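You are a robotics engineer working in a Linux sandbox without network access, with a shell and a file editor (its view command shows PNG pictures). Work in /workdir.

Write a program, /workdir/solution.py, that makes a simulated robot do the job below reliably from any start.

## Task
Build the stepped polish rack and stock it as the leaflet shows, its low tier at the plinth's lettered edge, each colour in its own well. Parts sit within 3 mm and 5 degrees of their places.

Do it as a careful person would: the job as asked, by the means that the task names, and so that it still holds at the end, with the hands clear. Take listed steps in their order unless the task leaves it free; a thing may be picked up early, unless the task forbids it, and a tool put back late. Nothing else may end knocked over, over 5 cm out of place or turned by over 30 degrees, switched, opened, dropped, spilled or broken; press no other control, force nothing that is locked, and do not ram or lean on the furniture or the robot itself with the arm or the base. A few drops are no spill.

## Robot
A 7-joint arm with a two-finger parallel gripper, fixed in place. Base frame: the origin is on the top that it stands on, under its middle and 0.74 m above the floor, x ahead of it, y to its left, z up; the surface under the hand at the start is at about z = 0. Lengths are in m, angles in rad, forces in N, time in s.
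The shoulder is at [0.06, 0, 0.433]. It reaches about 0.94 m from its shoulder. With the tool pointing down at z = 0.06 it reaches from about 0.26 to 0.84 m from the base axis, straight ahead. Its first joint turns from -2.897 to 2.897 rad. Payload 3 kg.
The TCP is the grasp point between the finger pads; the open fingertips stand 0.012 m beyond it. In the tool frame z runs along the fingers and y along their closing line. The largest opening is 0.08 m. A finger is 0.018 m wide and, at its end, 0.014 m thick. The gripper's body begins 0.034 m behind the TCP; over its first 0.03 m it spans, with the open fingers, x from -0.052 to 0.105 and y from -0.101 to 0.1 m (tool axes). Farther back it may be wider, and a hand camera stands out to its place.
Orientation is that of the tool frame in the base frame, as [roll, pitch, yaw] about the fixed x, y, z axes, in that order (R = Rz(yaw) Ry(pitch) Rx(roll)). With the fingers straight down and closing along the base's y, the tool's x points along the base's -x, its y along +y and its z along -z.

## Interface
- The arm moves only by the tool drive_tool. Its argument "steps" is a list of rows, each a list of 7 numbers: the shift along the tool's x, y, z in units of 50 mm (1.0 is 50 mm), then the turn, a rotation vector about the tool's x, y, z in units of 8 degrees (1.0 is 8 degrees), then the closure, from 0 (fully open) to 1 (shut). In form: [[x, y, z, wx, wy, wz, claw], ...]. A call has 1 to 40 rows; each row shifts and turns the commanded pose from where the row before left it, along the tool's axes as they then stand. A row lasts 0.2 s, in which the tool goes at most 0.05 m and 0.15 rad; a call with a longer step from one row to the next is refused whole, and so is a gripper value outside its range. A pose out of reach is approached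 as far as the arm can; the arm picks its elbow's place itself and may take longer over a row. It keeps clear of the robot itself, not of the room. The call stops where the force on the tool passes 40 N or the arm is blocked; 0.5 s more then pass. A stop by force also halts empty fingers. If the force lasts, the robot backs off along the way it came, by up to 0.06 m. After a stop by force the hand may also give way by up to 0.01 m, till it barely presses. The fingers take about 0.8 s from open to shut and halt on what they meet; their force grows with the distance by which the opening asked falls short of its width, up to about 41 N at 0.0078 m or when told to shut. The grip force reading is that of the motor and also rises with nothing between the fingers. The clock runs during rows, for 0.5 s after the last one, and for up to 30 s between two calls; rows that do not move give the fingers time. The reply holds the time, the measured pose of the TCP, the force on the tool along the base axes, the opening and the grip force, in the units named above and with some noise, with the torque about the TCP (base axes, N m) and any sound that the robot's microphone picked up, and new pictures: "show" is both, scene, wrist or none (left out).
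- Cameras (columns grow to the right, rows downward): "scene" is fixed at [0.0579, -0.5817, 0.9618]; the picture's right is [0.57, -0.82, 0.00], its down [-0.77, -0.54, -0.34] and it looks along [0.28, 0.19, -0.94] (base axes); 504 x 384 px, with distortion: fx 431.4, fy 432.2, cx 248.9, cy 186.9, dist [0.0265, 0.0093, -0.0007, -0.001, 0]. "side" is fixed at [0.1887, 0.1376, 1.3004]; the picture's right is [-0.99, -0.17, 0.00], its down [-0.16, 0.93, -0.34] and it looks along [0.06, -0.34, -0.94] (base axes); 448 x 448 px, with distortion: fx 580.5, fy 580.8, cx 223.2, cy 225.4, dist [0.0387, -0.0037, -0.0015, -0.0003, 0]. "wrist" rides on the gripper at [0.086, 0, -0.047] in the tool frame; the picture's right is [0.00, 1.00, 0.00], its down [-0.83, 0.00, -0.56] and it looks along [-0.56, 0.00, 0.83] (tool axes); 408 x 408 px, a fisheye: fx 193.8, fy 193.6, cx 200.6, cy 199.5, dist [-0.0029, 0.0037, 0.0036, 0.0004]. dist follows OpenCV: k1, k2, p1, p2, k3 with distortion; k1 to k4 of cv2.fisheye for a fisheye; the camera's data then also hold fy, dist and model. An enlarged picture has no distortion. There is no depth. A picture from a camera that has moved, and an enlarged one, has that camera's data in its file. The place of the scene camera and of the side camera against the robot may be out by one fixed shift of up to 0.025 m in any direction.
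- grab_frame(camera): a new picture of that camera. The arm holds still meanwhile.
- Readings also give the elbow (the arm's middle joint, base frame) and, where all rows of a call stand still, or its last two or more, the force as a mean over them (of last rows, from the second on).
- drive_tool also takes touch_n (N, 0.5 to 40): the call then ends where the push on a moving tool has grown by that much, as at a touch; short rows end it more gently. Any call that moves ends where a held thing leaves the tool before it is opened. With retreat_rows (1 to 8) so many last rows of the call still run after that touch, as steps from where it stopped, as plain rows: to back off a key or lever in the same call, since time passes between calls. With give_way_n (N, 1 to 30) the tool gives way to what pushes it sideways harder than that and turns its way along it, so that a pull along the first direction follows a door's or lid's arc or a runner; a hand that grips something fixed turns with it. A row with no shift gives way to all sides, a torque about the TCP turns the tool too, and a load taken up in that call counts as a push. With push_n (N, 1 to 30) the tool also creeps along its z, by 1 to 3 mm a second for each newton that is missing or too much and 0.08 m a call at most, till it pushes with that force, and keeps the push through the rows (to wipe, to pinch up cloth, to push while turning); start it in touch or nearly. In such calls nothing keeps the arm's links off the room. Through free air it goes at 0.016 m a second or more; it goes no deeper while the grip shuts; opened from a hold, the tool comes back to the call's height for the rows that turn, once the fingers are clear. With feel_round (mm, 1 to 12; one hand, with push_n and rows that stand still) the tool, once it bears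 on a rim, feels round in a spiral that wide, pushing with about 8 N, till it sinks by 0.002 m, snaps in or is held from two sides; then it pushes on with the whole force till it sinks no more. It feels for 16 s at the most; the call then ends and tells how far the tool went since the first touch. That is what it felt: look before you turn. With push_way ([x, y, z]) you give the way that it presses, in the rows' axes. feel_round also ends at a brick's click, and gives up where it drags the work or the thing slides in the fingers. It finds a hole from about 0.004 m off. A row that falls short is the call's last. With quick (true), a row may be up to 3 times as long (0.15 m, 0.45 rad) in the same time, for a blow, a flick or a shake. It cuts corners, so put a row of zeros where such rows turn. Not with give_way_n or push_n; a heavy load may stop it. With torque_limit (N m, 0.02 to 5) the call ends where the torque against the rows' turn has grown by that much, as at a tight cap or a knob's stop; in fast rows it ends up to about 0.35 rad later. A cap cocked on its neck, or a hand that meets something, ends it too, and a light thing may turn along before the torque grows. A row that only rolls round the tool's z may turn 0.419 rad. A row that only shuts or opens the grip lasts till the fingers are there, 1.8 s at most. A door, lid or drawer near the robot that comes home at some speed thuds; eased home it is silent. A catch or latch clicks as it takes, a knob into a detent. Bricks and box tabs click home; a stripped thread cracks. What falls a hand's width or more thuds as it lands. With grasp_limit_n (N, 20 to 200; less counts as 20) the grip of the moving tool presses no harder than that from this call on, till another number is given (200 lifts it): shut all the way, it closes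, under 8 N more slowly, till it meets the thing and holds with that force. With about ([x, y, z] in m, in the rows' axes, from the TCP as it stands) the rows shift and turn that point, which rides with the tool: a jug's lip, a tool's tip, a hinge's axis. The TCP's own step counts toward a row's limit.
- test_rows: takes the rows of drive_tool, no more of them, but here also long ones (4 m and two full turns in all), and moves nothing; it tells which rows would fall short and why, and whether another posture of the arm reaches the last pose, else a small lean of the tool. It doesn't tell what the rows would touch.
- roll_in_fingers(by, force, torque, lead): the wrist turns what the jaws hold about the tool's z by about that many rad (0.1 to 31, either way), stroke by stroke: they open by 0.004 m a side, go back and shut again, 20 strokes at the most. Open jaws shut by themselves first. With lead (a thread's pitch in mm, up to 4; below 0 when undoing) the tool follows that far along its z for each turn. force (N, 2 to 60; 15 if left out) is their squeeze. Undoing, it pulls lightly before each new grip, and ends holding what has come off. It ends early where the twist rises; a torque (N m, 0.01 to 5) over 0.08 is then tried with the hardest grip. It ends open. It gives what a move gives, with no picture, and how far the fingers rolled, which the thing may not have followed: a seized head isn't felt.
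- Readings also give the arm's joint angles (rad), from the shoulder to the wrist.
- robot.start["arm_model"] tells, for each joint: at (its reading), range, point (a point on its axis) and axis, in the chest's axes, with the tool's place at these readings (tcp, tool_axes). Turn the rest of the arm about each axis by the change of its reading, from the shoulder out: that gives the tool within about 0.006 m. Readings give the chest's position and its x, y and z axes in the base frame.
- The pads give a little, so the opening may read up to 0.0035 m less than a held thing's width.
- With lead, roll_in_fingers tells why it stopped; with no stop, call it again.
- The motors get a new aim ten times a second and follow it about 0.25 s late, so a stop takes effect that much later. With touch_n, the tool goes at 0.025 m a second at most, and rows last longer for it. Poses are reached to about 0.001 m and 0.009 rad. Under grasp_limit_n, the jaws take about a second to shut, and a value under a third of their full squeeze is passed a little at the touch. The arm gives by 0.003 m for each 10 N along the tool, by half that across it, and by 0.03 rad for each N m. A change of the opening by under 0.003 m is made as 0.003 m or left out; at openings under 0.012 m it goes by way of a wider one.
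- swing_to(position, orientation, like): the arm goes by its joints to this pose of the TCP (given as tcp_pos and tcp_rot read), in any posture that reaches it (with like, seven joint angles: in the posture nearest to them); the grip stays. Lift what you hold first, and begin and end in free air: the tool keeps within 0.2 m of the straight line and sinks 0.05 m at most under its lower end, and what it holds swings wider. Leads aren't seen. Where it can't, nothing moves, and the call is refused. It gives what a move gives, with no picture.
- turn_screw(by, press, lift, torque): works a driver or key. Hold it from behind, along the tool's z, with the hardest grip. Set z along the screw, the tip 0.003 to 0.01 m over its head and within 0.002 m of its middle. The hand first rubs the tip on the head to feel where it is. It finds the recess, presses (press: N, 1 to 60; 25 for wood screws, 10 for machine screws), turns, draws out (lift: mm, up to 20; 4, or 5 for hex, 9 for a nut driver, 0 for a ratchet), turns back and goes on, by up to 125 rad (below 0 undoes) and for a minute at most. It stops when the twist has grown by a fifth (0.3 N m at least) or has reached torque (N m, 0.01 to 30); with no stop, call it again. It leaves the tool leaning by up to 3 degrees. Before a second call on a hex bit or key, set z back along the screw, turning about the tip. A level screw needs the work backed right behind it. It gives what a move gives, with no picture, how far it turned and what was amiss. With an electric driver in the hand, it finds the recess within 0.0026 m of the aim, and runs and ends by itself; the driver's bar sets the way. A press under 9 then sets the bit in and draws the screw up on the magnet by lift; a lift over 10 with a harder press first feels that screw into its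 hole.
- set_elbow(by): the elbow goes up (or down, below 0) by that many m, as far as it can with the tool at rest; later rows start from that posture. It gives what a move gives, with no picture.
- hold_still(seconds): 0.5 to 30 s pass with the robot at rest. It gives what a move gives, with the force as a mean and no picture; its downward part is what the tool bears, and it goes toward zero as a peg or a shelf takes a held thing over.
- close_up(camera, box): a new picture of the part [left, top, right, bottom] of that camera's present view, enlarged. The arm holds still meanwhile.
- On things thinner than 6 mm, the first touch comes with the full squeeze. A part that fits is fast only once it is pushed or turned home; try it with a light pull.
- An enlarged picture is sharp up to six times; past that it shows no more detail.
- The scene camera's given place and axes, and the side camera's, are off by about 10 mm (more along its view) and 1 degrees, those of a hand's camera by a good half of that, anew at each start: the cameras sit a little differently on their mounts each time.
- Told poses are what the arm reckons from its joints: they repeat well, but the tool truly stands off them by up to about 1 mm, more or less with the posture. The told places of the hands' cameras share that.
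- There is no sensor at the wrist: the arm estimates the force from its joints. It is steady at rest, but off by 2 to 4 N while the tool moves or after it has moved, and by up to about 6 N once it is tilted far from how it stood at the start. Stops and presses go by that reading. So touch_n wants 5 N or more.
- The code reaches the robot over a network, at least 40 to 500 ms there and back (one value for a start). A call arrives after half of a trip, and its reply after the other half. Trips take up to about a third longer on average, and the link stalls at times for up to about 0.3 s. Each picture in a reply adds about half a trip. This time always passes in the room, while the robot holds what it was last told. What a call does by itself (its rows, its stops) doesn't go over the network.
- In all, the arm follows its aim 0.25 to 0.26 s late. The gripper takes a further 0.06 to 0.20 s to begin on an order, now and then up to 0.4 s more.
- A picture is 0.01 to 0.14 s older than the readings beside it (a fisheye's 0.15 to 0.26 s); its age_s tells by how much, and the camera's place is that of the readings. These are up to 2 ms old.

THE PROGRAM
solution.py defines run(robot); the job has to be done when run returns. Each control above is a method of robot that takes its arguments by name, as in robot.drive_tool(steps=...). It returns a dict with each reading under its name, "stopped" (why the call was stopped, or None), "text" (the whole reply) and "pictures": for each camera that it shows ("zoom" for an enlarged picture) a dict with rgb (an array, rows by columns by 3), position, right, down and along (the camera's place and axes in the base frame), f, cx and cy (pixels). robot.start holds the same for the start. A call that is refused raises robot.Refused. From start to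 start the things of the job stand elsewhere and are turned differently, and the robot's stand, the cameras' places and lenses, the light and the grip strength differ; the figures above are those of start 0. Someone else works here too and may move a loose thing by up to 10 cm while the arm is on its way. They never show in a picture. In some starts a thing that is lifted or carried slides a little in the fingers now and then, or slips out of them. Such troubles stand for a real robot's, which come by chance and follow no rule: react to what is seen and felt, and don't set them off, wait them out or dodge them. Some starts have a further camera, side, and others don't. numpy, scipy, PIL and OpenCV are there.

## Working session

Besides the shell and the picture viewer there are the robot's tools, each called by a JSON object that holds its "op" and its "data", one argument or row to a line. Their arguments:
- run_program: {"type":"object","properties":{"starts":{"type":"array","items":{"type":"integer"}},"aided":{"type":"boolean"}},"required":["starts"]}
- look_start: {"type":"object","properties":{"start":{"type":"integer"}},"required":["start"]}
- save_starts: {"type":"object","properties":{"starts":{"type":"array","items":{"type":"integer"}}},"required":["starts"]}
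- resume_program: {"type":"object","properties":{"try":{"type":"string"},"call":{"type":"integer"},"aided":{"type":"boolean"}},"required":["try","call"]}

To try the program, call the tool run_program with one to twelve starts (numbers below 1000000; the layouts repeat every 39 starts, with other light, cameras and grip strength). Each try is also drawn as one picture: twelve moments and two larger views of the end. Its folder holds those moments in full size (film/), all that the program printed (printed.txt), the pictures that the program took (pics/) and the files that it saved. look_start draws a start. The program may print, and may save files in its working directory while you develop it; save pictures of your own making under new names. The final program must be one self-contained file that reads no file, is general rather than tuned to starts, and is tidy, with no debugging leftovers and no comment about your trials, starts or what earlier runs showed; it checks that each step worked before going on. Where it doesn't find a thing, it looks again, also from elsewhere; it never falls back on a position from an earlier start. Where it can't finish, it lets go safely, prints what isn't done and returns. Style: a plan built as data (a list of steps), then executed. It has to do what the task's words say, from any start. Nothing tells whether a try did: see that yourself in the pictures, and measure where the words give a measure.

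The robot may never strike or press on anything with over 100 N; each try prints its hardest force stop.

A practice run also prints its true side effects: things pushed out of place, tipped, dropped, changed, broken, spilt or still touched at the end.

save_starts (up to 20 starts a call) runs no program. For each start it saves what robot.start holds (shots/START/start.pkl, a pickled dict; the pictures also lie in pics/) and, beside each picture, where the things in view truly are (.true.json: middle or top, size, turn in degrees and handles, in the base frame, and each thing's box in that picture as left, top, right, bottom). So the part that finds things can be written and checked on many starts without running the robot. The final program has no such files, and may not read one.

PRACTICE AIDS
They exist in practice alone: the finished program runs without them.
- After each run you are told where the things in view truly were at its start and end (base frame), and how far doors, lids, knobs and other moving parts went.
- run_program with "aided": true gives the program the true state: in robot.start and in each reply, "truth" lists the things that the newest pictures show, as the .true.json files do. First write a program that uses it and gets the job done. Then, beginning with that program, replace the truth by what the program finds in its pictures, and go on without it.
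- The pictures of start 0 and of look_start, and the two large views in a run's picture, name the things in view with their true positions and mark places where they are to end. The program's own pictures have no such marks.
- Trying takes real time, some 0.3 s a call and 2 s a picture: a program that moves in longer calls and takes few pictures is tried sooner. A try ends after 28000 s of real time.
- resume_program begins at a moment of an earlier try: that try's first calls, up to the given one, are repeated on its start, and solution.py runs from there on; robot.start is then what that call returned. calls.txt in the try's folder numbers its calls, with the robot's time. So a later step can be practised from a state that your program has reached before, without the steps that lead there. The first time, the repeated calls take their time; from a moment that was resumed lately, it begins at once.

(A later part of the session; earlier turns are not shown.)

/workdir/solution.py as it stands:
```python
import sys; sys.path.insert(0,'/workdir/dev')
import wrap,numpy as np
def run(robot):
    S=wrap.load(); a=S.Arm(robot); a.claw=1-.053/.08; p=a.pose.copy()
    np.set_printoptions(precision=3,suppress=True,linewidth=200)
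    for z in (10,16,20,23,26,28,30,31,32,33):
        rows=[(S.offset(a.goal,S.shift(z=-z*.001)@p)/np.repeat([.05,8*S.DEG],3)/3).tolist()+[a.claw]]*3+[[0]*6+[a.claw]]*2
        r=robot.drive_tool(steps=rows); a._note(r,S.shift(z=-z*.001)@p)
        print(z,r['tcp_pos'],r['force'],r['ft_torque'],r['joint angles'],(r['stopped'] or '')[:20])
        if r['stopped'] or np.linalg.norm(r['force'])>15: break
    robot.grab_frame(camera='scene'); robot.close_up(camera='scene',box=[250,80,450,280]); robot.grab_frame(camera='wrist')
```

```bash
cd /workdir/dev; export OMP_NUM_THREADS=1; (python3 t11.py $(seq 0 2 38) > /tmp/a.txt 2>&1 &  python3 t11.py $(seq 1 2 38) > /tmp/b.txt 2>&1; wait); cat /tmp/a.txt /tmp/b.txt | sort -n | sed -E 's/rl:[^ ]* ?//' | cut -c1-230
```

```text
0 14s R:4.2+1.9+0.7/w67,15°/9,18/13,13p 
1 25s rig:0.0+0.8+0.4/w10,0°/50,50/7,36 top:1.8+1.7+3.0/w47,0°/8,21/13p,17 rt:0.9+2.2+1.9/w4,0°/2,19/15,15 ora:0.0+0.4+1.3/w15,0°/22,6/9,4pp
2 17s R:8.0+1.2+1.2/w47,45°/8,8/31,14ppp 
3 14s R:4.4+4.1+0.8/w67,20°/13,10/25,9p rail of the top tier:FAIL
4 13s top:4.1+1.2+3.0/w67,8°/14,23/24,21 rm:1.5+2.6+0.2/w4,0°/1,9/41,26 rail of the top tier:FAIL
5 13s top:4.1+3.8+0.4/w67,8°/14,23/7,7p 
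6 56s low:4.0+0.3+1.5/w67,0°/28,14/29,17pp rail of the low tier:FAIL rt:4.9+3.8+4.5/w4,0°/1,19/23,17p green bottle:FAIL
7 12s top:4.1+2.5+1.2/w67,8°/9,23/16,16p rail of the top tier:FAIL
8 23s R:4.4+2.9+0.4/w67,20°/7,10/21,16 ora:0.0+0.3+1.3/w15,0°/22,6/28,4p
9 13s top:4.1+2.7+0.4/w67,8°/11,23/6p,6p rt:0.9+3.3+0.3/w4,0°/1,19/26,26
10 22s low:4.1+0.3+3.0/w67,8°/33,10/38,7p 
11 22s top:4.1+4.2+0.7/w67,8°/2,23/26,34 
12 12s top:4.1+1.5+1.6/w67,8°/14,23/14,15pp 
13 14s R:8.0+3.1+1.8/w47,45°/1,8/33,6p top:0.0+3.1+0.3/w47,0°/2,21/6,33p 
14 16s top:4.1+1.7+0.5/w67,8°/13,23/17,17 
15 12s top:4.1+1.6+0.4/w67,8°/14,23/14,14 
16 12s top:4.1+1.7+2.3/w67,8°/11,23/15p,15pp 
17 20s R:4.4+3.4+0.4/w67,20°/5,10/18,15 rt:1.9+2.1+3.5/w4,0°/2,19/32,19
18 12s top:4.1+6.0+0.5/w67,8°/2,23/7p,7p 
19 13s top:4.1+3.9+1.1/w67,8°/14,23/7p,7p rt:4.9+0.4+0.2/w4,0°/7,19/27,31
20 18s top:4.0+2.6+1.9/w67,0°/5,23/15p,15p 
21 17s rig:0.0+1.3+3.6/w10,0°/50,1/19,13 rail of the top tier:FAIL
22 12s top:4.1+1.6+0.6/w67,8°/14,23/14p,14p 
23 21s low:0.4+2.0+0.3/w47,0°/3,17/5,27 R:4.7+2.4+1.1/w67,25°/11,5/13,30 rt:1.9+2.0+2.6/w4,0°/2,19/31,26
24 39s low:0.0+1.6+2.8/w47,0°/4,12/27,8p mid:0.0+2.1+1.8/w47,0°/3,17/8p,34 rm:0.5+1.4+1.8/w4,0°/4,9/5pp,26 rt:0.9+2.4+4.7/w4,0°/2,19/20,13
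25 13s top:4.1+1.7+2.6/w67,8°/14,23/15p,15pp 
26 14s top:4.1+1.4+0.7/w67,8°/14,23/24,24 
27 25s R:4.7+1.0+0.9/w67,25°/16,5/31,17p 
28 20s rail of the top tier:FAIL
29 14s top:4.1+4.1+6.7/w67,8°/1,23/14,9pp rt:1.9+2.1+1.9/w4,0°/2,19/32,23
30 15s top:1.1+2.1+2.8/w47,12°/3,22/37,22 rail of the top tier:FAIL
31 12s top:4.1+5.4+1.5/w67,8°/4,23/5p,5p 
32 14s R:4.4+3.4+0.5/w67,20°/20,10/27,10pp 
33 15s R:4.4+4.2+0.5/w67,20°/16,10/19,17p 
34 13s top:4.1+1.7+1.6/w67,8°/13,23/13p,13pp rail of the top tier:FAIL
35 33s rm:1.9+0.6+2.7/w4,0°/7,13/20p,27pp rt:0.9+2.6+2.1/w4,0°/2,19/15p,14
36 15s top:4.1+1.8+1.7/w67,8°/7,23/22,17 
37 14s R:4.4+2.4+0.5/w67,20°/11,10/13,17p 
38 14s R:8.0+0.8+0.8/w47,45°/5,8/32,14 
```

```bash
cd /workdir; ls; wc -l src/*; ls dev; cat dev/devsol.py; cat dev/build.py
```

```text
dev
pics
runs
shots
solution.py
src
start0
view
    82 src/a_geometry.py
   235 src/b_shapes.py
   253 src/c_vision.py
   128 src/d_finding.py
   235 src/e_arm.py
    92 src/f_control.py
   131 src/g_plan.py
   227 src/h_bench.py
   193 src/i_routes.py
   222 src/j_scout.py
   245 src/k_job.py
  2043 total
__pycache__
build.py
cal.pkl
devsol.py
dims.py
dims2.py
ed.py
lab.py
lg.sh
mont.py
res.py
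show.py
st.py
t1.py
t10.py
t11.py
t12.py
t13.py
t14.py
t15.py
t16.py
t17.py
t18.py
t19.py
t2.py
t20.py
t21.py
t22.py
t23.py
t24.py
t25.py
t26.py
t27.py
t28.py
t29.py
t3.py
t30.py
t4.py
t5.py
t6.py
t7.py
t8.py
t9.py
util.py
wrap.py
x0.py
import sys; sys.path.insert(0,'/workdir/dev')
import wrap
def run(robot):
    S=wrap.load(); wrap.make(S)[0](robot)
import glob,sys,types
def source(upto='z'):
    return ''.join(open(f).read() for f in sorted(glob.glob('/workdir/src/*.py')) if f.split('/')[-1][0]<=upto)
def load(upto='z'):
    import os,linecache
    src=source(upto); name='/tmp/_sol_%d.py'%os.getpid(); open(name,'w').write(src)
    S=types.ModuleType('_sol'); sys.modules['_sol']=S; exec(compile(src,name,'exec'),S.__dict__); return S
if __name__=='__main__':
    open('/workdir/solution.py','w').write(source())
```

```bash
cd /workdir; cat src/g_plan.py src/h_bench.py
```

```text
# ---------------------------------------------------------------- ways to hold the parts

@dataclass(eq=False)
class Grasp:
    """The tool's pose in a part's axes, the width it holds, the opening it comes with, and what speaks against it."""
    pose: np.ndarray
    width: float
    opening: float
    cost: float
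    rough: bool = False


@dataclass(eq=False)
class Kind:
    """How one kind of part is handled: its grasps, the turns that leave it alike, how deep it goes in, where it waits
    over its seat, its points that are worth a close look, and how far (degrees) it tends to turn between the pads."""
    shape: Shape
    grasps: list
    twins: list
    depth: float
    hover: tuple
    marks: list
    play: tuple


def spins(count):
    return [turn(EZ * 2 * math.pi * k / count) for k in range(count)]


def leaning(place, azimuth, pitch=0, roll=0):
    return aim(place, azimuth * DEG, pitch * DEG, roll * DEG)


def grazing(rest, point, azimuth, pitch, clear):
    """The tool, in the axes of a resting part, with its lowest fingertips at a point but just clear of the floor."""
    tool = leaning((0, 0, 0), azimuth, pitch)
    tip = carry(tool, (-0.009 * np.clip(pitch / 15, -1, 1), 0, 0.012))
    tool[:3, 3] = *(carry(rest, point) - tip)[:2], clear - carry(tool, fingertips(0))[:, 2].min()
    return inverse(rest) @ tool


def raising(rest, point, foot, pitch, clear):
    """A grazing tool that leans so that the lying part can be stood up with the direction foot pointing down."""
    azimuth = math.atan2(*(rest[:3, :3] @ foot)[1::-1]) / DEG
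    return grazing(rest, point, azimuth + 180 * (pitch < 0), pitch, clear)


def side_grasps():
    by_faces = [Grasp(leaning((0, 0.034, 0.088), azimuth, pitch), 2 * SIDE_HALF, 0.024, cost + (pitch / 25) ** 2)
                for azimuth, cost in ((-90, 0), (90, 1.5)) for pitch in (0, 10, -10, 20, -20, 30, -30)]
    return by_faces + [Grasp(raising(rest, (0, STEP_RUN, 0.086), -EZ, pitch, MM), STEP_RUN, 0.062, cost)
                       for rest in SIDE.falls for pitch, cost in ((-32, 4), (45, 5), (35, 6))]


def tier_grasps():
    across = [Grasp(grazing(np.eye(4), (x * MM, 0, 0), azimuth, pitch, MM), 2 * TIER_Y, 0.053, (x / 30) ** 2 + (pitch / 15) ** 2)
              for x in (0, 20, -20, 40, -40) for azimuth in (0, 180) for pitch in (0, 12, -12, 25)]
    by_wells = [Grasp(leaning((0, WELL_Y, TIER_TOP - (8.5 - abs(pitch) / 8) * MM), azimuth, pitch) @ shift(z=-0.012),
                      0.067, 0.076, 4 + (pitch / 30) ** 2, abs(pitch) > 10)
                for azimuth in (-90, 90) for pitch in (0, 8, -8, -15, -20, -25, -30)]
    by_an_end = [Grasp(raising(rest, (0.08 * end, 0, 0), -end * EX, pitch, MM), width, width + 0.01, 8, True)
                 for rest, width in zip(TIER.rests + TIER.falls, [2 * TIER_Y] * 2 + [TIER_TOP] * 2)
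                 for end in (1, -1) for pitch in (45, -35)]
    return across + by_wells + by_an_end


def rail_grasps():
    by_bar = [Grasp(leaning((x * MM, 0, BAR_HEIGHT), 0, pitch) @ shift(z=-reach * MM), 2 * BAR_RADIUS, 0.014,
                    (x / 15) ** 2 + (pitch / 8) ** 2 + reach / 8)
              for x in range(-30, 46, 15) for pitch in (0, 12, -12) for reach in (0, 4, 7.5)]
    return by_bar + [Grasp(raising(RAIL.falls[0], (x, 0, 0.023), -EZ, pitch, 0.2 * MM), 2 * BAR_RADIUS, 0.016, cost)
                     for x in (-LEG_X, LEG_X) for pitch, cost in ((-33, 4), (45, 6))]


def bottle_grasps():
    return ([Grasp(leaning((0, 0, 0.057), 0, pitch), 2 * CAP_RADIUS, 0.025, (pitch / 30) ** 2, pitch < -12)
             for pitch in (0, 15, -10, 30, -25)]
            + [Grasp(raising(BOTTLE.rests[1], (0, 0, 0.052), -EZ, pitch, 1.5 * MM), 2 * CAP_RADIUS, 0.028, cost, True)
               for pitch, cost in ((45, 3), (-33, 4))])


SIDES = Kind(SIDE, side_grasps(), spins(1), SLOT_DEPTH, (0.03, 0, 0.025), [pin_foot(0), pin_foot(1)], (0.03, 2.5, 0.1))
TIERS = Kind(TIER, tier_grasps(), spins(1), PIN_HEIGHT, (0, -0.01, 0.04), [(x, 0, TIER_TOP) for x in (-0.075, 0.075)], (0.5, 2.5, 0.5))
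RAILS = Kind(RAIL, rail_grasps(), spins(2), LEG_DEPTH, (0, 0, 0.022), [(x, 0, 0.028) for x in (-LEG_X, LEG_X)], (1, 0.7, 0.3))
BOTTLES = Kind(BOTTLE, bottle_grasps(), spins(24), WELL_DEPTH, (0, 0, 0.025), [(0, 0, 0.03)], (0.3, 0.6, 0.3))


# ---------------------------------------------------------------- the plan

@dataclass(eq=False)
class Step:
    """A part to be fitted. Each mate names a host, a point of the host, and the point of the part that goes there."""
    name: str
    kind: Kind
    mates: list
    colour: str = ""

    @property
    def sort(self):
        return self.kind.shape, self.colour

    @property
    def hosts(self):
        return list(dict.fromkeys(host for host, _, _ in self.mates))

    @property
    def needs(self):
        """The steps that must be done first; among the rails and among the bottles the order is free."""
        return [step.name for step in PLAN[:PLAN.index(self)] if step.kind is not self.kind or self.kind in (SIDES, TIERS)]


TIER_NAMES = ["low tier", "middle tier", "top tier"]
SIDE_PLACES = {"left side": -SIDE_X, "right side": SIDE_X}
COLOURS = [["red", "orange", "yellow"], ["green", "teal", "blue"], ["purple", "pink", "black"]]

PLAN = (
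    [Step(name, SIDES, [("plinth", (x, y, PLINTH_TOP - SLOT_DEPTH), (0, y, 0)) for y in (-0.06, 0.06)])
     for name, x in SIDE_PLACES.items()]
    + [Step(tier, TIERS, [(side, pin_foot(k), (x, 0, 0)) for side, x in SIDE_PLACES.items()])
       for k, tier in enumerate(TIER_NAMES)]
    + [Step(f"rail of the {tier}", RAILS, [(tier, (x, LEG_Y, TIER_TOP - LEG_DEPTH), (x, 0, 0)) for x in (-LEG_X, LEG_X)])
       for tier in TIER_NAMES]
    + [Step(f"{colour} bottle", BOTTLES, [(tier, (x, WELL_Y, TIER_TOP - WELL_DEPTH), (0, 0, 0))], colour)
       for tier, row in zip(TIER_NAMES, COLOURS) for x, colour in zip((-WELL_X, 0, WELL_X), row)]
)

HOMES = {"plinth": np.zeros(3)}
for planned in PLAN:
    HOMES[planned.name] = np.mean([HOMES[host] + point - np.array(own) for host, point, own in planned.mates], 0)


# ---------------------------------------------------------------- what is known of the work place

# For each shape: how many there are, the least score in a sweep and the least support of a fit.
STOCK = {PLINTH: (1, 0.4, 0.7), LEAFLET: (1, 0.3, 0.7), TIER: (3, 0.55, 0.62), SIDE: (2, 0.65, 0.5), RAIL: (3, 0.85, 0.33),
         BOTTLE: (1, 0.5, 0.45)}
SORTS = [(shape, "") for shape in STOCK if shape is not BOTTLE] + [(BOTTLE, colour) for row in COLOURS for colour in row]


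class Bench:
    """The things that have been seen: loose ones, the one in hand, and by name those that make up the rack."""

    def __init__(self):
        self.loose, self.held, self.built = [], None, {}
        self.fixtures, self.vacated, self.balks, self.phantoms, self.ghosts = [], [], [], [], []
        self.last_seen = {}
        self.rack_lost = False
        self.white = np.full(3, 170.0)
        self.ground = [np.array([0.39, 0.0, 0.0])]

    @property
    def bodies(self):
        return self.loose + list(self.built.values())

    def all_of(self, shape, colour=""):
        return [b for b in self.bodies + [self.held] if b and b.shape is shape and b.colour == colour]

    def missing(self):
        return [sort for sort in SORTS if len(self.all_of(*sort)) < STOCK[sort[0]][0]]

    def room(self, *without):
        self.ghosts = [b for b in self.ghosts if (b.shape, b.colour) in self.missing()]
        return Room([b for b in self.bodies + self.fixtures + self.ghosts if b not in without], self.ground, self.balks)

    def lose(self, body, lingers=True):
        """Forgets where a thing is. Till it is found again the arm keeps off its last place, if it may linger there."""
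        self.last_seen[body.shape, body.colour] = body.place
        self.ghosts = [b for b in self.ghosts if (b.shape, b.colour) in self.missing()] + [replace(body)] * lingers
        self.loose = [b for b in self.loose if b is not body]
        self.built = {name: b for name, b in self.built.items() if b is not body}

    def pick_up(self, part):
        self.loose.remove(part)
        self.held = part
        self.fixtures += part.holders
        if part.pose[2, 2] > 0.99 and not part.astray:
            self.vacated.append(Body(part.shape, part.pose))

    # ---- the rack

    def seat(self, step):
        """Where a step's part belongs, going by its hosts."""
        targets = np.array([carry(self.built[host].pose, point) for host, point, _ in step.mates])
        own = np.array([point for _, _, point in step.mates])
        yaw = yaw_of(self.built[step.hosts[0]].pose)
        if len(own) > 1:
            yaw = math.atan2(*(targets[1] - targets[0])[1::-1]) - math.atan2(*(own[1] - own[0])[1::-1])
        return level(*targets.mean(0), yaw) @ shift(*-own.mean(0))

    def seated(self, step, views):
        """The step's part if the views show it in its seat, or None."""
        seat, shape = self.seat(step), step.kind.shape
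        part = Body(shape.close, seat, step.colour)
        scene = [b for b in self.bodies if b is not self.built.get(step.name)]
        fit([Freedom([part], seat @ shift(*shape.middle), spread((1, 1, 0.7), 1.5))], views, scene, (3, 2, 1.5, 1, 0.7))
        off = np.linalg.norm((part.place - carry(seat, shape.middle)) * (1, 1, 0.6))
        say("   seated?", step.name, offset(seat, part.pose) * 1000, "%.2f %.0f" % (part.support, part.evidence))
        if (part.support > 0.45 and off < 2.5 * MM and part.pose[2, 2] > math.cos(4 * DEG)
                and (not step.colour or colour_share(part, views, scene, self.white) > 0.1)):
            return Body(shape, seat, step.colour)
        return None

    def place_rack(self, pose):
        for name, body in self.built.items():
            body.pose = level(*pose[:2, 3], 0, yaw_of(pose)) @ shift(*HOMES[name])

    def fit_rack(self, views, leeway, reaches, screens=()):
        """Fits the rack as one piece; tells what share of its edges then show."""
        plinth, rack = self.built["plinth"], [b for b in self.built.values() if b.shape in (PLINTH, SIDE, TIER)]
        self.place_rack(plinth.pose)
        freedom = Freedom(rack, plinth.pose, spread((leeway, leeway, 0.6), (0.03, 0.03, leeway / 2)))
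        fit([freedom], views, self.bodies + list(screens), reaches)
        for name, body in self.built.items():
            body.pose = plinth.pose @ shift(*HOMES[name])
        return sum(b.support * b.evidence for b in rack) / (sum(b.evidence for b in rack) + 1e-9)

    def measure_rack(self, views, hosts=(), screens=()):
        """Finds the rack near its known place, and the hosts within their play; notes if it is not there."""
        before = self.built["plinth"].pose
        share = self.fit_rack(views, 1, (2.5, 1.5, 1), screens)
        if share < 0.65:
            near = self.built["plinth"].pose
            wider = self.fit_rack(views, 5, (8, 6, 4, 2.5, 1.5, 1), screens)
            if wider < share + 0.08:
                self.place_rack(near)
                wider = self.fit_rack(views, 1, (1,), screens)
            share = wider
        say("   rack share %.2f" % share)
        self.rack_lost = share < 0.45
        if self.rack_lost:
            self.place_rack(before)
        elif hosts:
            fit([upright(self.built[name], (0.5, 0.5, 0.2), (0.1, 0.1, 0.3)) for name in hosts], views, self.bodies + list(screens), (1.5, 1, 0.7, 0.7))

    def find_rack(self, views):
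        """Looks for the rack, as far as it is built, all round its last place."""
        self.measure_rack(views)
        if self.rack_lost:
            before = self.built["plinth"].pose
            whole = Shape("rack", [solid + HOMES[name] for name, b in self.built.items() for solid in b.shape.screens])
            for name, body in self.built.items():
                whole.include(body.shape, HOMES[name])
            for pose, _ in Chart(wide(views), before[:3, 3], 0.2, self.white).sweep(whole, np.eye(4), "", 4):
                self.place_rack(min((pose @ end for end in spins(2)), key=lambda pose: gap(before, pose)[1]))
                self.measure_rack(views)
                if not self.rack_lost:
                    self.ground += list(carry(self.built["plinth"].pose, PLINTH.corners))
                    return
            self.place_rack(before)

    # ---- loose things

    def settle(self, shape, colour, pose, views):
        """The body that fits the views best near a pose, on the top or on a tray."""
        scene = [b for b in self.bodies if np.linalg.norm(b.place - pose[:3, 3]) < 0.3]
        ends = spins(2) if shape is TIER else [shift(x) for x in (0, -0.006, 0.006)] if shape is RAIL else spins(1)
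        floors = [TRAY_FLOOR] if shape is RAIL and pose[2, 2] > 0.9 else [0, TRAY_FLOOR]
        tried = [Body(shape, shape.lowered(pose, floor) @ end, colour) for floor in floors for end in ends]
        for body in tried:
            fit([upright(body, (4, 4, 0.3), (0.05, 0.05, 3))], views, scene + body.holders, (5, 4, 2.5, 1.5, 1))
        return max(tried, key=lambda body: body.support)

    def refitted(self, part, shape, views, reaches):
        """A copy of a loose part, fitted afresh to the views."""
        scene = [b for b in self.bodies if b is not part] + part.holders
        floors = [0, TRAY_FLOOR] if part.shape is BOTTLE and not part.astray else [part.shape.underside(part.pose)]
        leeway = (4, 3) if part.astray else ((4, 4, 0.5), (0.1, 0.1, 3))
        strays = (0, -0.006, 0.006, -0.012, 0.012) if shape is RAIL.close else (0,)
        tried = [Body(shape, shape.lowered(part.pose, floor) @ shift(stray), part.colour) for floor in floors for stray in strays]
        for body in tried:
            fit([upright(body, *leeway)], views + list(part.views), scene, reaches)
            judge(body, views, scene + [body])
        return max(tried, key=lambda body: body.support - 10 * np.linalg.norm((body.place - part.place)[:2]))

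    def confirm(self, part, views):
        """Fits a part to near views; tells whether it is there, and forgets it if not."""
        body = self.refitted(part, part.shape.close, views, (6, 4, 2.5, 1.5, 1, 0.7))
        others = [b for b in self.bodies if b is not part]
        there = body.support > 0.4 and (not part.colour or colour_share(body, views, others, self.white) > 0.1)
        say("   confirm", (body.place - part.place) * 1000, "%.2f" % body.support, part.colour and "%.2f" % colour_share(body, views, others, self.white))
        if there:
            part.pose = body.pose
        else:
            self.phantoms.append(part)
            self.lose(part)
        return there

    def review(self, views, but=None):
        """Checks the loose things near the camera, and forgets those that the views show to be gone."""
        for part in [b for b in self.loose if b.shape is not LEAFLET and b is not but]:
            if min(np.linalg.norm((part.place - view.pose[:3, 3])[:2]) for view in views) < 0.2:
                body = self.refitted(part, part.shape, views, (4, 2.5, 1.5))
                say("   review", part.shape.name, part.colour, (body.place - part.place) * 1000, "%.2f %.0f" % (body.support, body.evidence))
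                if body.support < 0.25 and body.evidence > 0.3 * len(part.shape.samples):
                    self.lose(part)

    def admit(self, body, views, least_support):
        """Takes a body for a missing thing, if it is a good likeness and nothing else is known to be there."""
        disproved = sum(b.shape is body.shape and np.linalg.norm(b.place - body.place) < 0.008 for b in self.phantoms) > 1
        if (body.support > least_support and (body.shape, body.colour) in self.missing() and not disproved and not overlap(body, self.bodies)
                and (not body.colour or colour_share(body, views, self.bodies, self.white) > 0.15)):
            self.loose.append(body)

    def discover(self, views, centre, reach, sorts=SORTS, sure=0.0):
        """Adds the missing things that the views show resting in their usual way within reach of a centre."""
        sorts = [sort for sort in self.missing() if sort in sorts]
        chart = Chart(wide(views), centre, reach, self.white, 0.27 if (LEAFLET, "") in sorts else 0.14)
        for shape, colour in sorts:
            count, least_score, least_support = STOCK[shape]
            found = [(score, self.settle(shape, colour, pose, views)) for rest in shape.rests
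                     for pose, score in chart.sweep(shape, rest, colour, count + 1) if score > least_score]
            for _, body in sorted(found, key=lambda pair: -pair[0] - pair[1].support):
                self.admit(body, views, max(least_support, sure))

    def rummage(self, views, centre, reach, sort):
        """Bodies of a sort that the views may show within reach of a centre, however they lie or lean; the likeliest first."""
        shape, colour = sort
        scene = [b for b in self.bodies if np.linalg.norm((b.place - centre)[:2]) < reach + 0.15]
        top = max([0.03] + [carry(b.pose, b.shape.corners)[:, 2].max() for b in scene if b.shape in (PLINTH, TIER, SIDE) and shape is not SIDE])
        chart = Chart(wide(views), centre, reach, self.white, 0.11, scene)
        guesses = [guess for lean in shape.leans for floor in np.arange(-0.004, top + 0.004, 0.014)
                   for guess in chart.sweep(shape, shape.lowered(lean @ shift(*-shape.middle), floor), colour, 2)]
        bodies, begun = [], []
        for pose, _ in sorted(guesses, key=lambda guess: -guess[1]):
            body = Body(shape, pose, colour, astray=True)
            if len(begun) < 24 and sum(np.linalg.norm(body.place - place) < 0.02 for place in begun) < 6 and not overlap(body, scene):
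                begun.append(body.place)
                for end in spins(2) if shape is TIER else spins(1):
                    bodies.append(replace(body, pose=pose @ end))
                    fit([upright(bodies[-1], 6, 10)], views, scene, (6, 5, 4, 2.5, 1.5, 1))
        bodies = [b for b in bodies if not overlap(b, scene) and shape.underside(b.pose) > -0.006]
        return sorted(bodies, key=lambda body: -body.support * body.evidence / (body.evidence + 40))

    def add_landmarks(self, view):
        """Adds the plinth and the tiers that one view shows, however far off the camera's told pose is."""
        chart = Chart([view], view.pose[:3, 3], 0.42, self.white)
        for shape, floor in ((PLINTH, 0), (TIER, TRAY_FLOOR)):
            count, least_score, least_support = STOCK[shape]
            for pose, score in chart.sweep(shape, np.eye(4), "", count):
                body = Body(shape, shift(z=floor) @ pose)
                if score > least_score and (shape, "") in self.missing() and not overlap(body, self.bodies):
                    trial = Body(shape, body.pose)
                    fit([upright(trial, (10, 10, 12), (1, 1, 3))], [view], (), (6, 4, 2.5, 1.5, 1))
                    if trial.support > least_support:
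                        self.loose.append(body)

    def calibrate(self, views, mount, reaches):
        """Finds how the camera sits on the hand from the plinth and the tiers, and what white looks like."""
        marks = [b for b in self.bodies if b.shape in (PLINTH, TIER)]
        for body in marks:
            body.pose = level(*body.pose[:2, 3], 0 if body.shape is PLINTH else TRAY_FLOOR, yaw_of(body.pose))
        fit([upright(b, (20, 20, 0.3 if b.shape is PLINTH else 2), (0.05, 0.05, 5)) for b in marks], views, self.bodies, reaches, mount)
        spots = [carry(b.pose, (x, y, TIER_TOP)) for b in self.all_of(TIER) for x in (-0.07, -0.0235, 0.0235, 0.07) for y in (-0.006, 0.006)]
        if spots:
            shown = [view.colours(view.pixels(np.array(spots)))[view.sees(np.array(spots), self.bodies)] for view in views]
            self.white = np.median(np.vstack(shown + [self.white]), 0)
```

```bash
cd /workdir; cat src/i_routes.py
```

```text
# ---------------------------------------------------------------- choosing grasps, routes and viewpoints

SLACK = 4.5 * MM


@dataclass(eq=False)
class Leg:
    """One end of a transfer: the part's pose there, the tool's way out as shifts, and the joints at its end."""
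    pose: np.ndarray
    way: list
    cost: float
    joints: np.ndarray = None


@dataclass(eq=False)
class Transfer:
    part: Body
    grasp: Grasp
    take: Leg
    put: Leg

    @property
    def cost(self):
        return self.grasp.cost + self.take.cost + self.put.cost


def along(way, pose):
    return [shift(*step) @ pose for step in way]


def backed_off(tool, distance=0.032):
    """The tool drawn back as steeply as the plane of its pads allows."""
    return shift(*distance * unit(EZ - tool[2, 1] * tool[:3, 1])) @ tool


def legs(kind, grasp, poses, ways, room, slack=0.0):
    """The legs that the hand has room for if it may stay high by slack, the cheapest first."""
    bare, laden = hand(grasp.opening), hand(grasp.width, (inverse(grasp.pose), kind.shape.solids))
    found = []
    for pose in poses:
        tool = pose @ grasp.pose
        if tool[2, 2] > -0.45 or carry(tool, fingertips(grasp.opening))[:, 2].min() < kind.shape.underside(pose) - 0.5 * MM:
            continue
        at_part = crowding(min(room.hand_gap(bare, shift(z=slack) @ tool), room.hand_gap(bare, backed_off(tool))), 0.012)
        for extra, way in ways if at_part < math.inf else []:
            route = along(way, tool)
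            passed = between(route[1], route[-1], 0.02)
            cost = extra + max(at_part, crowding(min(room.hand_gap(laden, p) for p in passed) + MM, 0.008))
            found.append(Leg(pose, way, float(cost)))
            if cost <= extra + at_part:
                break
    return sorted((leg for leg in found if leg.cost < math.inf), key=lambda leg: leg.cost)


def best_leg(options, grasp, room, near, limit=math.inf):
    """The leg that is cheapest, and under a limit, once the arm's posture counts too; or None."""
    best = None
    for leg in options:
        if leg.cost >= limit:
            break
        cost, joints = room.posture(along(leg.way, leg.pose @ grasp.pose), near)
        if leg.cost + cost < limit:
            best, limit = Leg(leg.pose, leg.way, leg.cost + cost, joints), leg.cost + cost - 0.1
    return best


def ways_out(kind, place):
    """Straight up, or up a little and then away from the robot or towards it; each with its cost."""
    up, outward = (kind.depth + 0.008) * EZ, unit((place - SHOULDER) * (1, 1, 0))
    return [(cost, [0 * up, up, up + rise * EZ + out * outward]) for cost, rise, out in
            ((0, 0.04, 0), (0.5, 0.04, 0.04), (1, 0.03, 0.08), (1, 0.04, -0.05))]


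def ways_in(step, seat):
    """From the seat up to where the part waits: inward of its mates, so that the camera sees them."""
    kind = step.kind
    inward = -np.sign(np.mean([point[0] for _, point, _ in step.mates]))
    hover = seat[:3, :3] @ (np.array(kind.hover) * (inward, 1, 1)) + kind.depth * EZ
    return [(0, [0 * EZ, hover[2] * EZ, hover]), (1, [0 * EZ, (kind.depth + 0.012) * EZ])]


def best_transfer(bench, kind, parts, targets, put_ways, joints, rough):
    """The cheapest way to bring one of the parts to one of the target poses, or None."""
    targets = [target @ twin for target in targets for twin in kind.twins]
    rooms = {part: bench.room(part) for part in parts}
    best, limit = None, math.inf
    for grasp, part in itertools.product(sorted(kind.grasps, key=lambda grasp: grasp.cost), parts):
        if grasp.cost < limit and (rough or not grasp.rough):
            room = rooms[part]
            takes = legs(kind, grasp, [part.pose @ twin for twin in kind.twins], ways_out(kind, part.place), room)
            puts = legs(kind, grasp, targets, put_ways, room, SLACK * (kind is RAILS)) if takes else []
            take = best_leg(takes, grasp, room, joints, limit - grasp.cost - puts[0].cost) if puts else None
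            put = best_leg(puts, grasp, room, take.joints, limit - grasp.cost - take.cost) if take else None
            if put:
                best = Transfer(part, grasp, take, put)
                limit = best.cost - 0.1
    return best


def rises(room, solids, pose, joints):
    """The pose and ever higher ones to which the tool can go straight up; each with the joints there."""
    found = [(pose, joints)]
    near = min(room.gap_along(joints[None], solids), 0.01)
    for height in (0.025, 0.05, 0.08, 0.12, 0.17, 0.23):
        passed = follow(found[-1][1], between(found[-1][0], shift(z=height) @ pose, 0.02))
        if passed is None or room.gap_along(passed, solids) < near - MM:
            break
        found.append((shift(z=height) @ pose, passed[-1]))
    return found


def swept(first, last):
    return np.linspace(first, last, 2 + int(np.abs(last - first).max() / 0.04))


def roominess(room, solids, pose):
    return min(room.hand_gap(solids, pose), solids.underside(pose) - 2 * TRAY_FLOOR)


def passable(room, solids, passed, margins):
    """Whether the hand keeps these margins in the postures passed, and the arm half as much."""
    return ((room.arm_gaps(passed) > margins / 2).all()
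            and all(roominess(room, solids, pose) > margin for pose, margin in zip(forward(passed)[0], margins)))


def detour(room, solids, first, last, ample):
    """Postures that lead from first to last round all obstacles, found by growing a random tree from each; or None."""
    ends = np.array([first, last])
    spare = np.array([min(roominess(room, solids, forward(end)[0][0]), 2 * room.arm_gaps(end)[0]) - MM for end in ends])

    def free(one, other):
        passed = swept(one, other)
        margins = (spare + 0.02 * np.abs(passed[:, None] - ends).max(2)).min(1)
        return passable(room, solids, passed, np.minimum(margins, ample))

    def nearest(tree, joints):
        return min(tree, key=lambda path: np.abs(path[-1] - joints) @ (2, 2, 1, 2, 1, 1, 0.5))

    random, trees = np.random.default_rng(0), [[[first]], [[last]]]
    for count in range(600):
        wish = first + (last - first) * random.uniform(0, 1, 7) + random.normal(0, 0.3, 7) - (0, 0.3, 0, 0.15, 0, 0, 0)
        path = nearest(trees[count % 2], wish)
        step = path[-1] + (wish - path[-1]) * min(1, random.uniform(0.1, 0.7) / np.abs(wish - path[-1]).max())
        step = np.clip(step, JOINT_RANGE[:, 0] + 0.05, JOINT_RANGE[:, 1] - 0.05)
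        if free(path[-1], step):
            trees[count % 2].append(path + [step])
            other = nearest(trees[1 - count % 2], step)
            if free(step, other[-1]):
                stops = (path + [step] + other[::-1])[::-1 if count % 2 else 1]
                kept = [0]
                while kept[-1] < len(stops) - 1:
                    kept.append(next(k for k in range(len(stops) - 1, kept[-1], -1) if free(stops[kept[-1]], stops[k])))
                return [stops[k] for k in kept[1:]]
    return None


def passage(room, solids, start, start_joints, end, end_joints):
    """The lowest roomy passage between two poses: the pose to climb to, the postures to swing to, and the pose
    at the last of these."""
    climbs, descents = rises(room, solids, start, start_joints), rises(room, solids, end, end_joints)
    pairs = sorted(itertools.product(range(len(climbs)), range(len(descents))), key=lambda pair: pair[0] ** 2 + pair[1] ** 2)
    for ample in (0.026, 0.014, 0.005):
        for (here, first), (there, last) in ((climbs[i], descents[j]) for i, j in pairs):
            passed = swept(first, last)
            if passable(room, solids, passed, np.full(len(passed), ample)):
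                return here, [last], there
        (here, first), (there, last) = climbs[:3][-1], descents[:3][-1]
        stops = detour(room, solids, first, last, ample)
        if stops:
            return here, stops, there
    raise Hindrance("there is no clear way for the arm")


def viewpoint(room, solids, target, eyes, screens, near):
    """The best tool pose and joints from which the camera, at one of the eyes (cost, place), sees the target; or None."""
    options = []
    for (extra, eye), azimuth, pitch in itertools.product(eyes, range(0, 360, 20), (0, 20, -20)):
        tool = leaning((0, 0, 0), azimuth, pitch)
        tool[:3, 3] = eye - carry(tool, MOUNT[:3, 3])
        sight = unit(carry(inverse(tool @ MOUNT), target))
        if sight[2] > 0.75 and sight[1] < 0.2 and not any(
                hidden(carry(inverse(b.pose), [target]), carry(inverse(b.pose), eye), b.shape.screens, MM)[0] for b in screens):
            options.append((extra + 4 * (1 - sight[2]) + (pitch / 40) ** 2 + crowding(room.hand_gap(solids, tool) - 0.01), tool))
    best, least = None, math.inf
    for cost, tool in sorted(options, key=lambda option: option[0]):
        if cost >= least:
            break
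        strained, joints = room.posture([tool], near)
        if cost + strained < least:
            best, least = (tool, joints), cost + strained
    return best
```

```bash
cd /workdir; cat src/j_scout.py
```

```text
# ---------------------------------------------------------------- getting about and looking round

def lettering(plinth, sign, view):
    """How much more upright strokes show in the middle of one of the plinth's long faces than beside it."""
    xs, zs = np.arange(-0.04, 0.04, 0.2 * MM), np.arange(0.005, 0.0145, 0.5 * MM)
    points = carry(plinth.pose, np.stack(np.meshgrid(xs, [sign * PLINTH_Y], zs), -1)[0])
    face = np.log(view.colours(view.pixels(points)).mean(2) + 8)
    strokes = (ndimage.gaussian_filter(face, (1.5, 2)) - ndimage.gaussian_filter(face, (10, 2))) ** 2
    seen = view.sees(points.reshape(-1, 3)).reshape(face.shape).all(1)
    middle, beside = seen & (np.abs(xs) < 0.012), seen & (np.abs(xs) > 0.022)
    return math.sqrt(strokes[middle].mean() / strokes[beside].mean()) if min(middle.sum(), beside.sum()) > 40 else None


class Scout:
    """Takes the hand and its camera about the work place, and keeps the bench's picture of it true."""

    def __init__(self, robot):
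        self.arm, self.bench = Arm(robot), Bench()
        self.bench.ground.append(self.arm.pose[:3, 3])
        self.grasp = None

    def solids(self):
        loads = [(inverse(self.grasp.pose), self.bench.held.shape.solids)] if self.bench.held else []
        return hand(self.arm.opening, *loads)

    def look(self, points=(), field=0.07):
        """Pictures of the surroundings, in which a held part counts as a screen."""
        views = self.arm.look(points, field)
        for view in views if self.bench.held else []:
            view.screens.append((view.tool @ inverse(self.grasp.pose), self.bench.held.shape.solids, -2 * MM))
        return views

    def travel(self, pose, joints):
        arm = self.arm
        try:
            here, stops, there = passage(self.bench.room(), self.solids(), arm.goal, arm.joints, pose, joints)
            arm.move(here)
            for stop in stops[:-1]:
                arm.swing(stop)
            arm.swing(stops[-1], there)
            arm.move(pose, stride=0.015)
        except Hindrance:
            self.bench.balks.append(pose)
            raise

    def overlook(self, place):
        """Takes the camera high over a place and looks down."""
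        azimuth, radius = math.atan2(*(place - SHOULDER)[1::-1]), np.linalg.norm((place - SHOULDER)[:2])
        spot = SHOULDER * (1, 1, 0) + np.clip(radius, 0.33, 0.6) * heading(azimuth) + 0.32 * EZ
        pose = aim(spot, azimuth + math.pi, 20 * DEG)
        joints = self.bench.room().posture([pose], self.arm.joints)[1]
        if joints is None:
            return []
        self.travel(pose, joints)
        return self.look()

    def peer(self, target, eyes, points=(), field=0.07, screens=()):
        """Looks at a target from the best of the eyes (cost, place) that the camera can get to."""
        for _ in range(3):
            spot = viewpoint(self.bench.room(), self.solids(), target, eyes, screens, self.arm.joints)
            if spot is None:
                break
            try:
                self.travel(*spot)
                return self.look(points, field)
            except Hindrance as hindrance:
                print(f"another viewpoint is needed: {hindrance}")
        return []

    def circle_round(self, place, height, count, points=(), field=0.07):
        """Looks at a place from that many sides, from about that height or more."""
        views = []
        for azimuth in np.arange(count) * 2 * math.pi / count + math.atan2(*(place - SHOULDER)[1::-1]) + math.pi / 2:
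            eyes = [(12 * up + abs(swerve) + 20 * (0.08 - out), place * (1, 1, 0) + out * heading(azimuth + swerve) + (height + up) * EZ)
                    for up in (0, 0.05, 0.11) for swerve in (0, 0.6, -0.6) for out in (0.08, 0.04)]
            views += self.peer(place, eyes, points, field)
        return views

    # ---- the first look round

    def survey(self):
        bench, views, visited = self.bench, [], []
        place = bench.ground[0]
        while place is not None:
            visited.append(place)
            for view in self.overlook(place):
                views.append(view)
                bench.loose = [b for b in bench.loose if b.shape in (PLINTH, TIER)]
                bench.add_landmarks(view)
                bench.calibrate(views, self.arm.mount, (12, 12, 8, 6, 4, 3, 2, 1.5, 1))
                bench.discover(views, np.mean(visited, 0), 0.62)
                bench.ground += [b.place for b in bench.bodies if b.shape in (PLINTH, TIER)]
            place = self.next_outlook(visited)
        if not bench.all_of(PLINTH):
            raise Trouble("the plinth is not to be seen")
        return views

    def next_outlook(self, visited):
        def remoteness(place):
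            return min(np.linalg.norm((place - other)[:2]) for other in visited)

        places = [b.place for b in self.bench.bodies if b.shape is not LEAFLET]
        for group in ([PLINTH], [TIER, SIDE], [RAIL, BOTTLE]):
            known = [b.place for b in self.bench.bodies if b.shape in group]
            if known and remoteness(np.median(known, 0)) > 0.12 and len(visited) < 6:
                self.bench.ground.append(np.median(known, 0))
                return np.median(known, 0)
        if self.bench.missing():
            fan = [SHOULDER * (1, 1, 0) + radius * heading(azimuth * DEG) for radius in (0.33, 0.5) for azimuth in range(-105, 106, 15)]
            fan = [p for p in fan if remoteness(p) > 0.15 and min(np.linalg.norm((p - q)[:2]) for q in places + visited[:1]) < 0.2]
            return min(fan, key=remoteness, default=None) if len(visited) < 9 else None
        return None

    def find_front(self, views):
        """Turns the plinth's axes so that its lettered face is the front."""
        bench = self.bench
        plinth = bench.all_of(PLINTH)[0]
        marks = {}
        for sign in (-1, 1):
            face = carry(plinth.pose, (0, sign * PLINTH_Y, PLINTH_TOP / 2))
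            eyes = [(cost + abs(x) * 5, carry(plinth.pose, (x, sign * (PLINTH_Y + out), up))) for x in (0, -0.06, 0.06)
                    for cost, out, up in ((0, 0.09, 0.17), (0.3, 0.11, 0.22), (0.6, 0.06, 0.16), (1.2, 0.06, 0.21), (2, 0.04, 0.16))]
            near = self.peer(face, eyes, [face], 0.09, [b for b in bench.bodies if b is not plinth])
            if near:
                views += near
                bench.calibrate(views, self.arm.mount, (6, 4, 3, 2, 1.5, 1, 0.7))
                marks[sign] = lettering(plinth, sign, views[-1])
        say("lettering", marks, plinth.support, "missing", [(s.name, c) for s, c in bench.missing()])
        votes = sum(sign * math.log(mark / 1.8) for sign, mark in marks.items() if mark)
        if abs(votes) < 0.2 or plinth.support < 0.5:
            bench.loose = []
            raise Trouble("the plinth's lettering cannot be made out")
        if votes > 0:
            plinth.pose = plinth.pose @ turn(EZ * math.pi)
        bench.loose = [b for b in bench.loose if b.shape in (PLINTH, TIER)]
        bench.discover(views, plinth.place, 0.62)
        bench.loose.remove(plinth)
        bench.built["plinth"] = plinth
        bench.ground += [point for b in bench.bodies if b.shape is not LEAFLET for point in carry(b.pose, b.shape.corners)]

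    # ---- finding things again

    def search_rack(self):
        bench = self.bench
        views = self.circle_round(bench.built["plinth"].place, 0.38, 3)
        bench.find_rack(views)
        if bench.rack_lost:
            raise Trouble("the rack is not to be seen")
        bench.review(views)

    def search(self, step):
        """Looks for a step's part round its last place, however it may lie there, and then everywhere."""
        bench, sort = self.bench, step.sort
        place = bench.last_seen.get(sort, bench.built["plinth"].place) * (1, 1, 0.5)
        top = max([0.12] + [carry(b.pose, b.shape.corners)[:, 2].max() for b in bench.built.values()])
        views = self.circle_round(place, top + 0.14, 3)
        if np.linalg.norm((place - bench.built["plinth"].place)[:2]) < 0.2:
            bench.find_rack(views)
            if self.note_seated(step, views):
                return
        bench.review(views)
        bench.discover(views, place, 0.3, sure=0.6)
        if sort in bench.missing():
            self.examine(bench.rummage(views, place, 0.13, sort), views)
        if sort in bench.missing():
            known = np.array([b.place for b in bench.bodies + bench.vacated if b.shape is not LEAFLET])
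            for spot in (known[known[:, 1].argmin()], bench.built["plinth"].place, known[known[:, 1].argmax()]):
                views += self.overlook(spot)
            bench.review(views)
            bench.discover(views, place, 0.62)
        if sort in bench.missing():
            self.examine(bench.rummage(views, place, 0.3, sort), views)
        if sort in bench.missing():
            raise Trouble("the part is not to be seen")

    def examine(self, guesses, views):
        """Takes a closer look at the likeliest guesses, and admits the first that stands it."""
        bench = self.bench
        for _ in range(2):
            say("   guesses", [(np.round(b.place * 1000), round(b.support, 2), round(b.evidence)) for b in guesses[:6]])
            if not guesses or guesses[0].support < 0.35:
                return
            place, shape = guesses[0].place, guesses[0].shape
            alike = [b for b in guesses if np.linalg.norm(b.place - place) < 0.04]
            guesses = [b for b in guesses if b not in alike]
            bench.fixtures.append(alike[0])
            try:
                near = self.circle_round(place, place[2] + 0.16, 2, [place], 2.2 * np.abs(shape.corners - shape.middle).max())
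            finally:
                bench.fixtures.remove(alike[0])
            for body in alike[:8]:
                fit([upright(body, 4, 8)], views + near, bench.bodies, (4, 2.5, 1.5, 1, 0.7))
                judge(body, near, bench.bodies + [body])
                body.views = tuple(near)
            best = max(alike[:8], key=lambda body: body.support * body.evidence / (body.evidence + 40))
            say("   examined", best.place * 1000, best.pose[2, :3], "%.2f %.0f" % (best.support, best.evidence))
            bench.admit(best, views + near, 0.45)
            if best in bench.loose:
                return

    def inspect(self):
        """Looks the rack over from its front, and strikes off the rails and bottles that are not in their seats."""
        bench, views = self.bench, []
        rack = bench.built["plinth"].pose
        for x in (-0.05, 0.05):
            eyes = [(cost, carry(rack, (x, y, z))) for cost, y, z in ((0, -0.13, 0.27), (0.5, -0.09, 0.29), (1.5, -0.03, 0.31), (3, 0.05, 0.33))]
            views += self.peer(carry(rack, (0, 0, 0.1)), eyes, [carry(rack, (x, 0, 0.11))], 0.15)
        bench.find_rack(views)
        for step in PLAN:
            if step.kind in (RAILS, BOTTLES) and not self.note_seated(step, views):
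                place = bench.built[step.name].place
                if not self.note_seated(step, self.circle_round(place, place[2] + 0.19, 2, [place], 0.16)):
                    bench.lose(bench.built[step.name])

    def note_seated(self, step, views):
        """Counts a step as done if the views show its part in its seat."""
        part = None if self.bench.rack_lost else self.bench.seated(step, views)
        if part:
            self.bench.built[step.name] = part
        return part is not None
```

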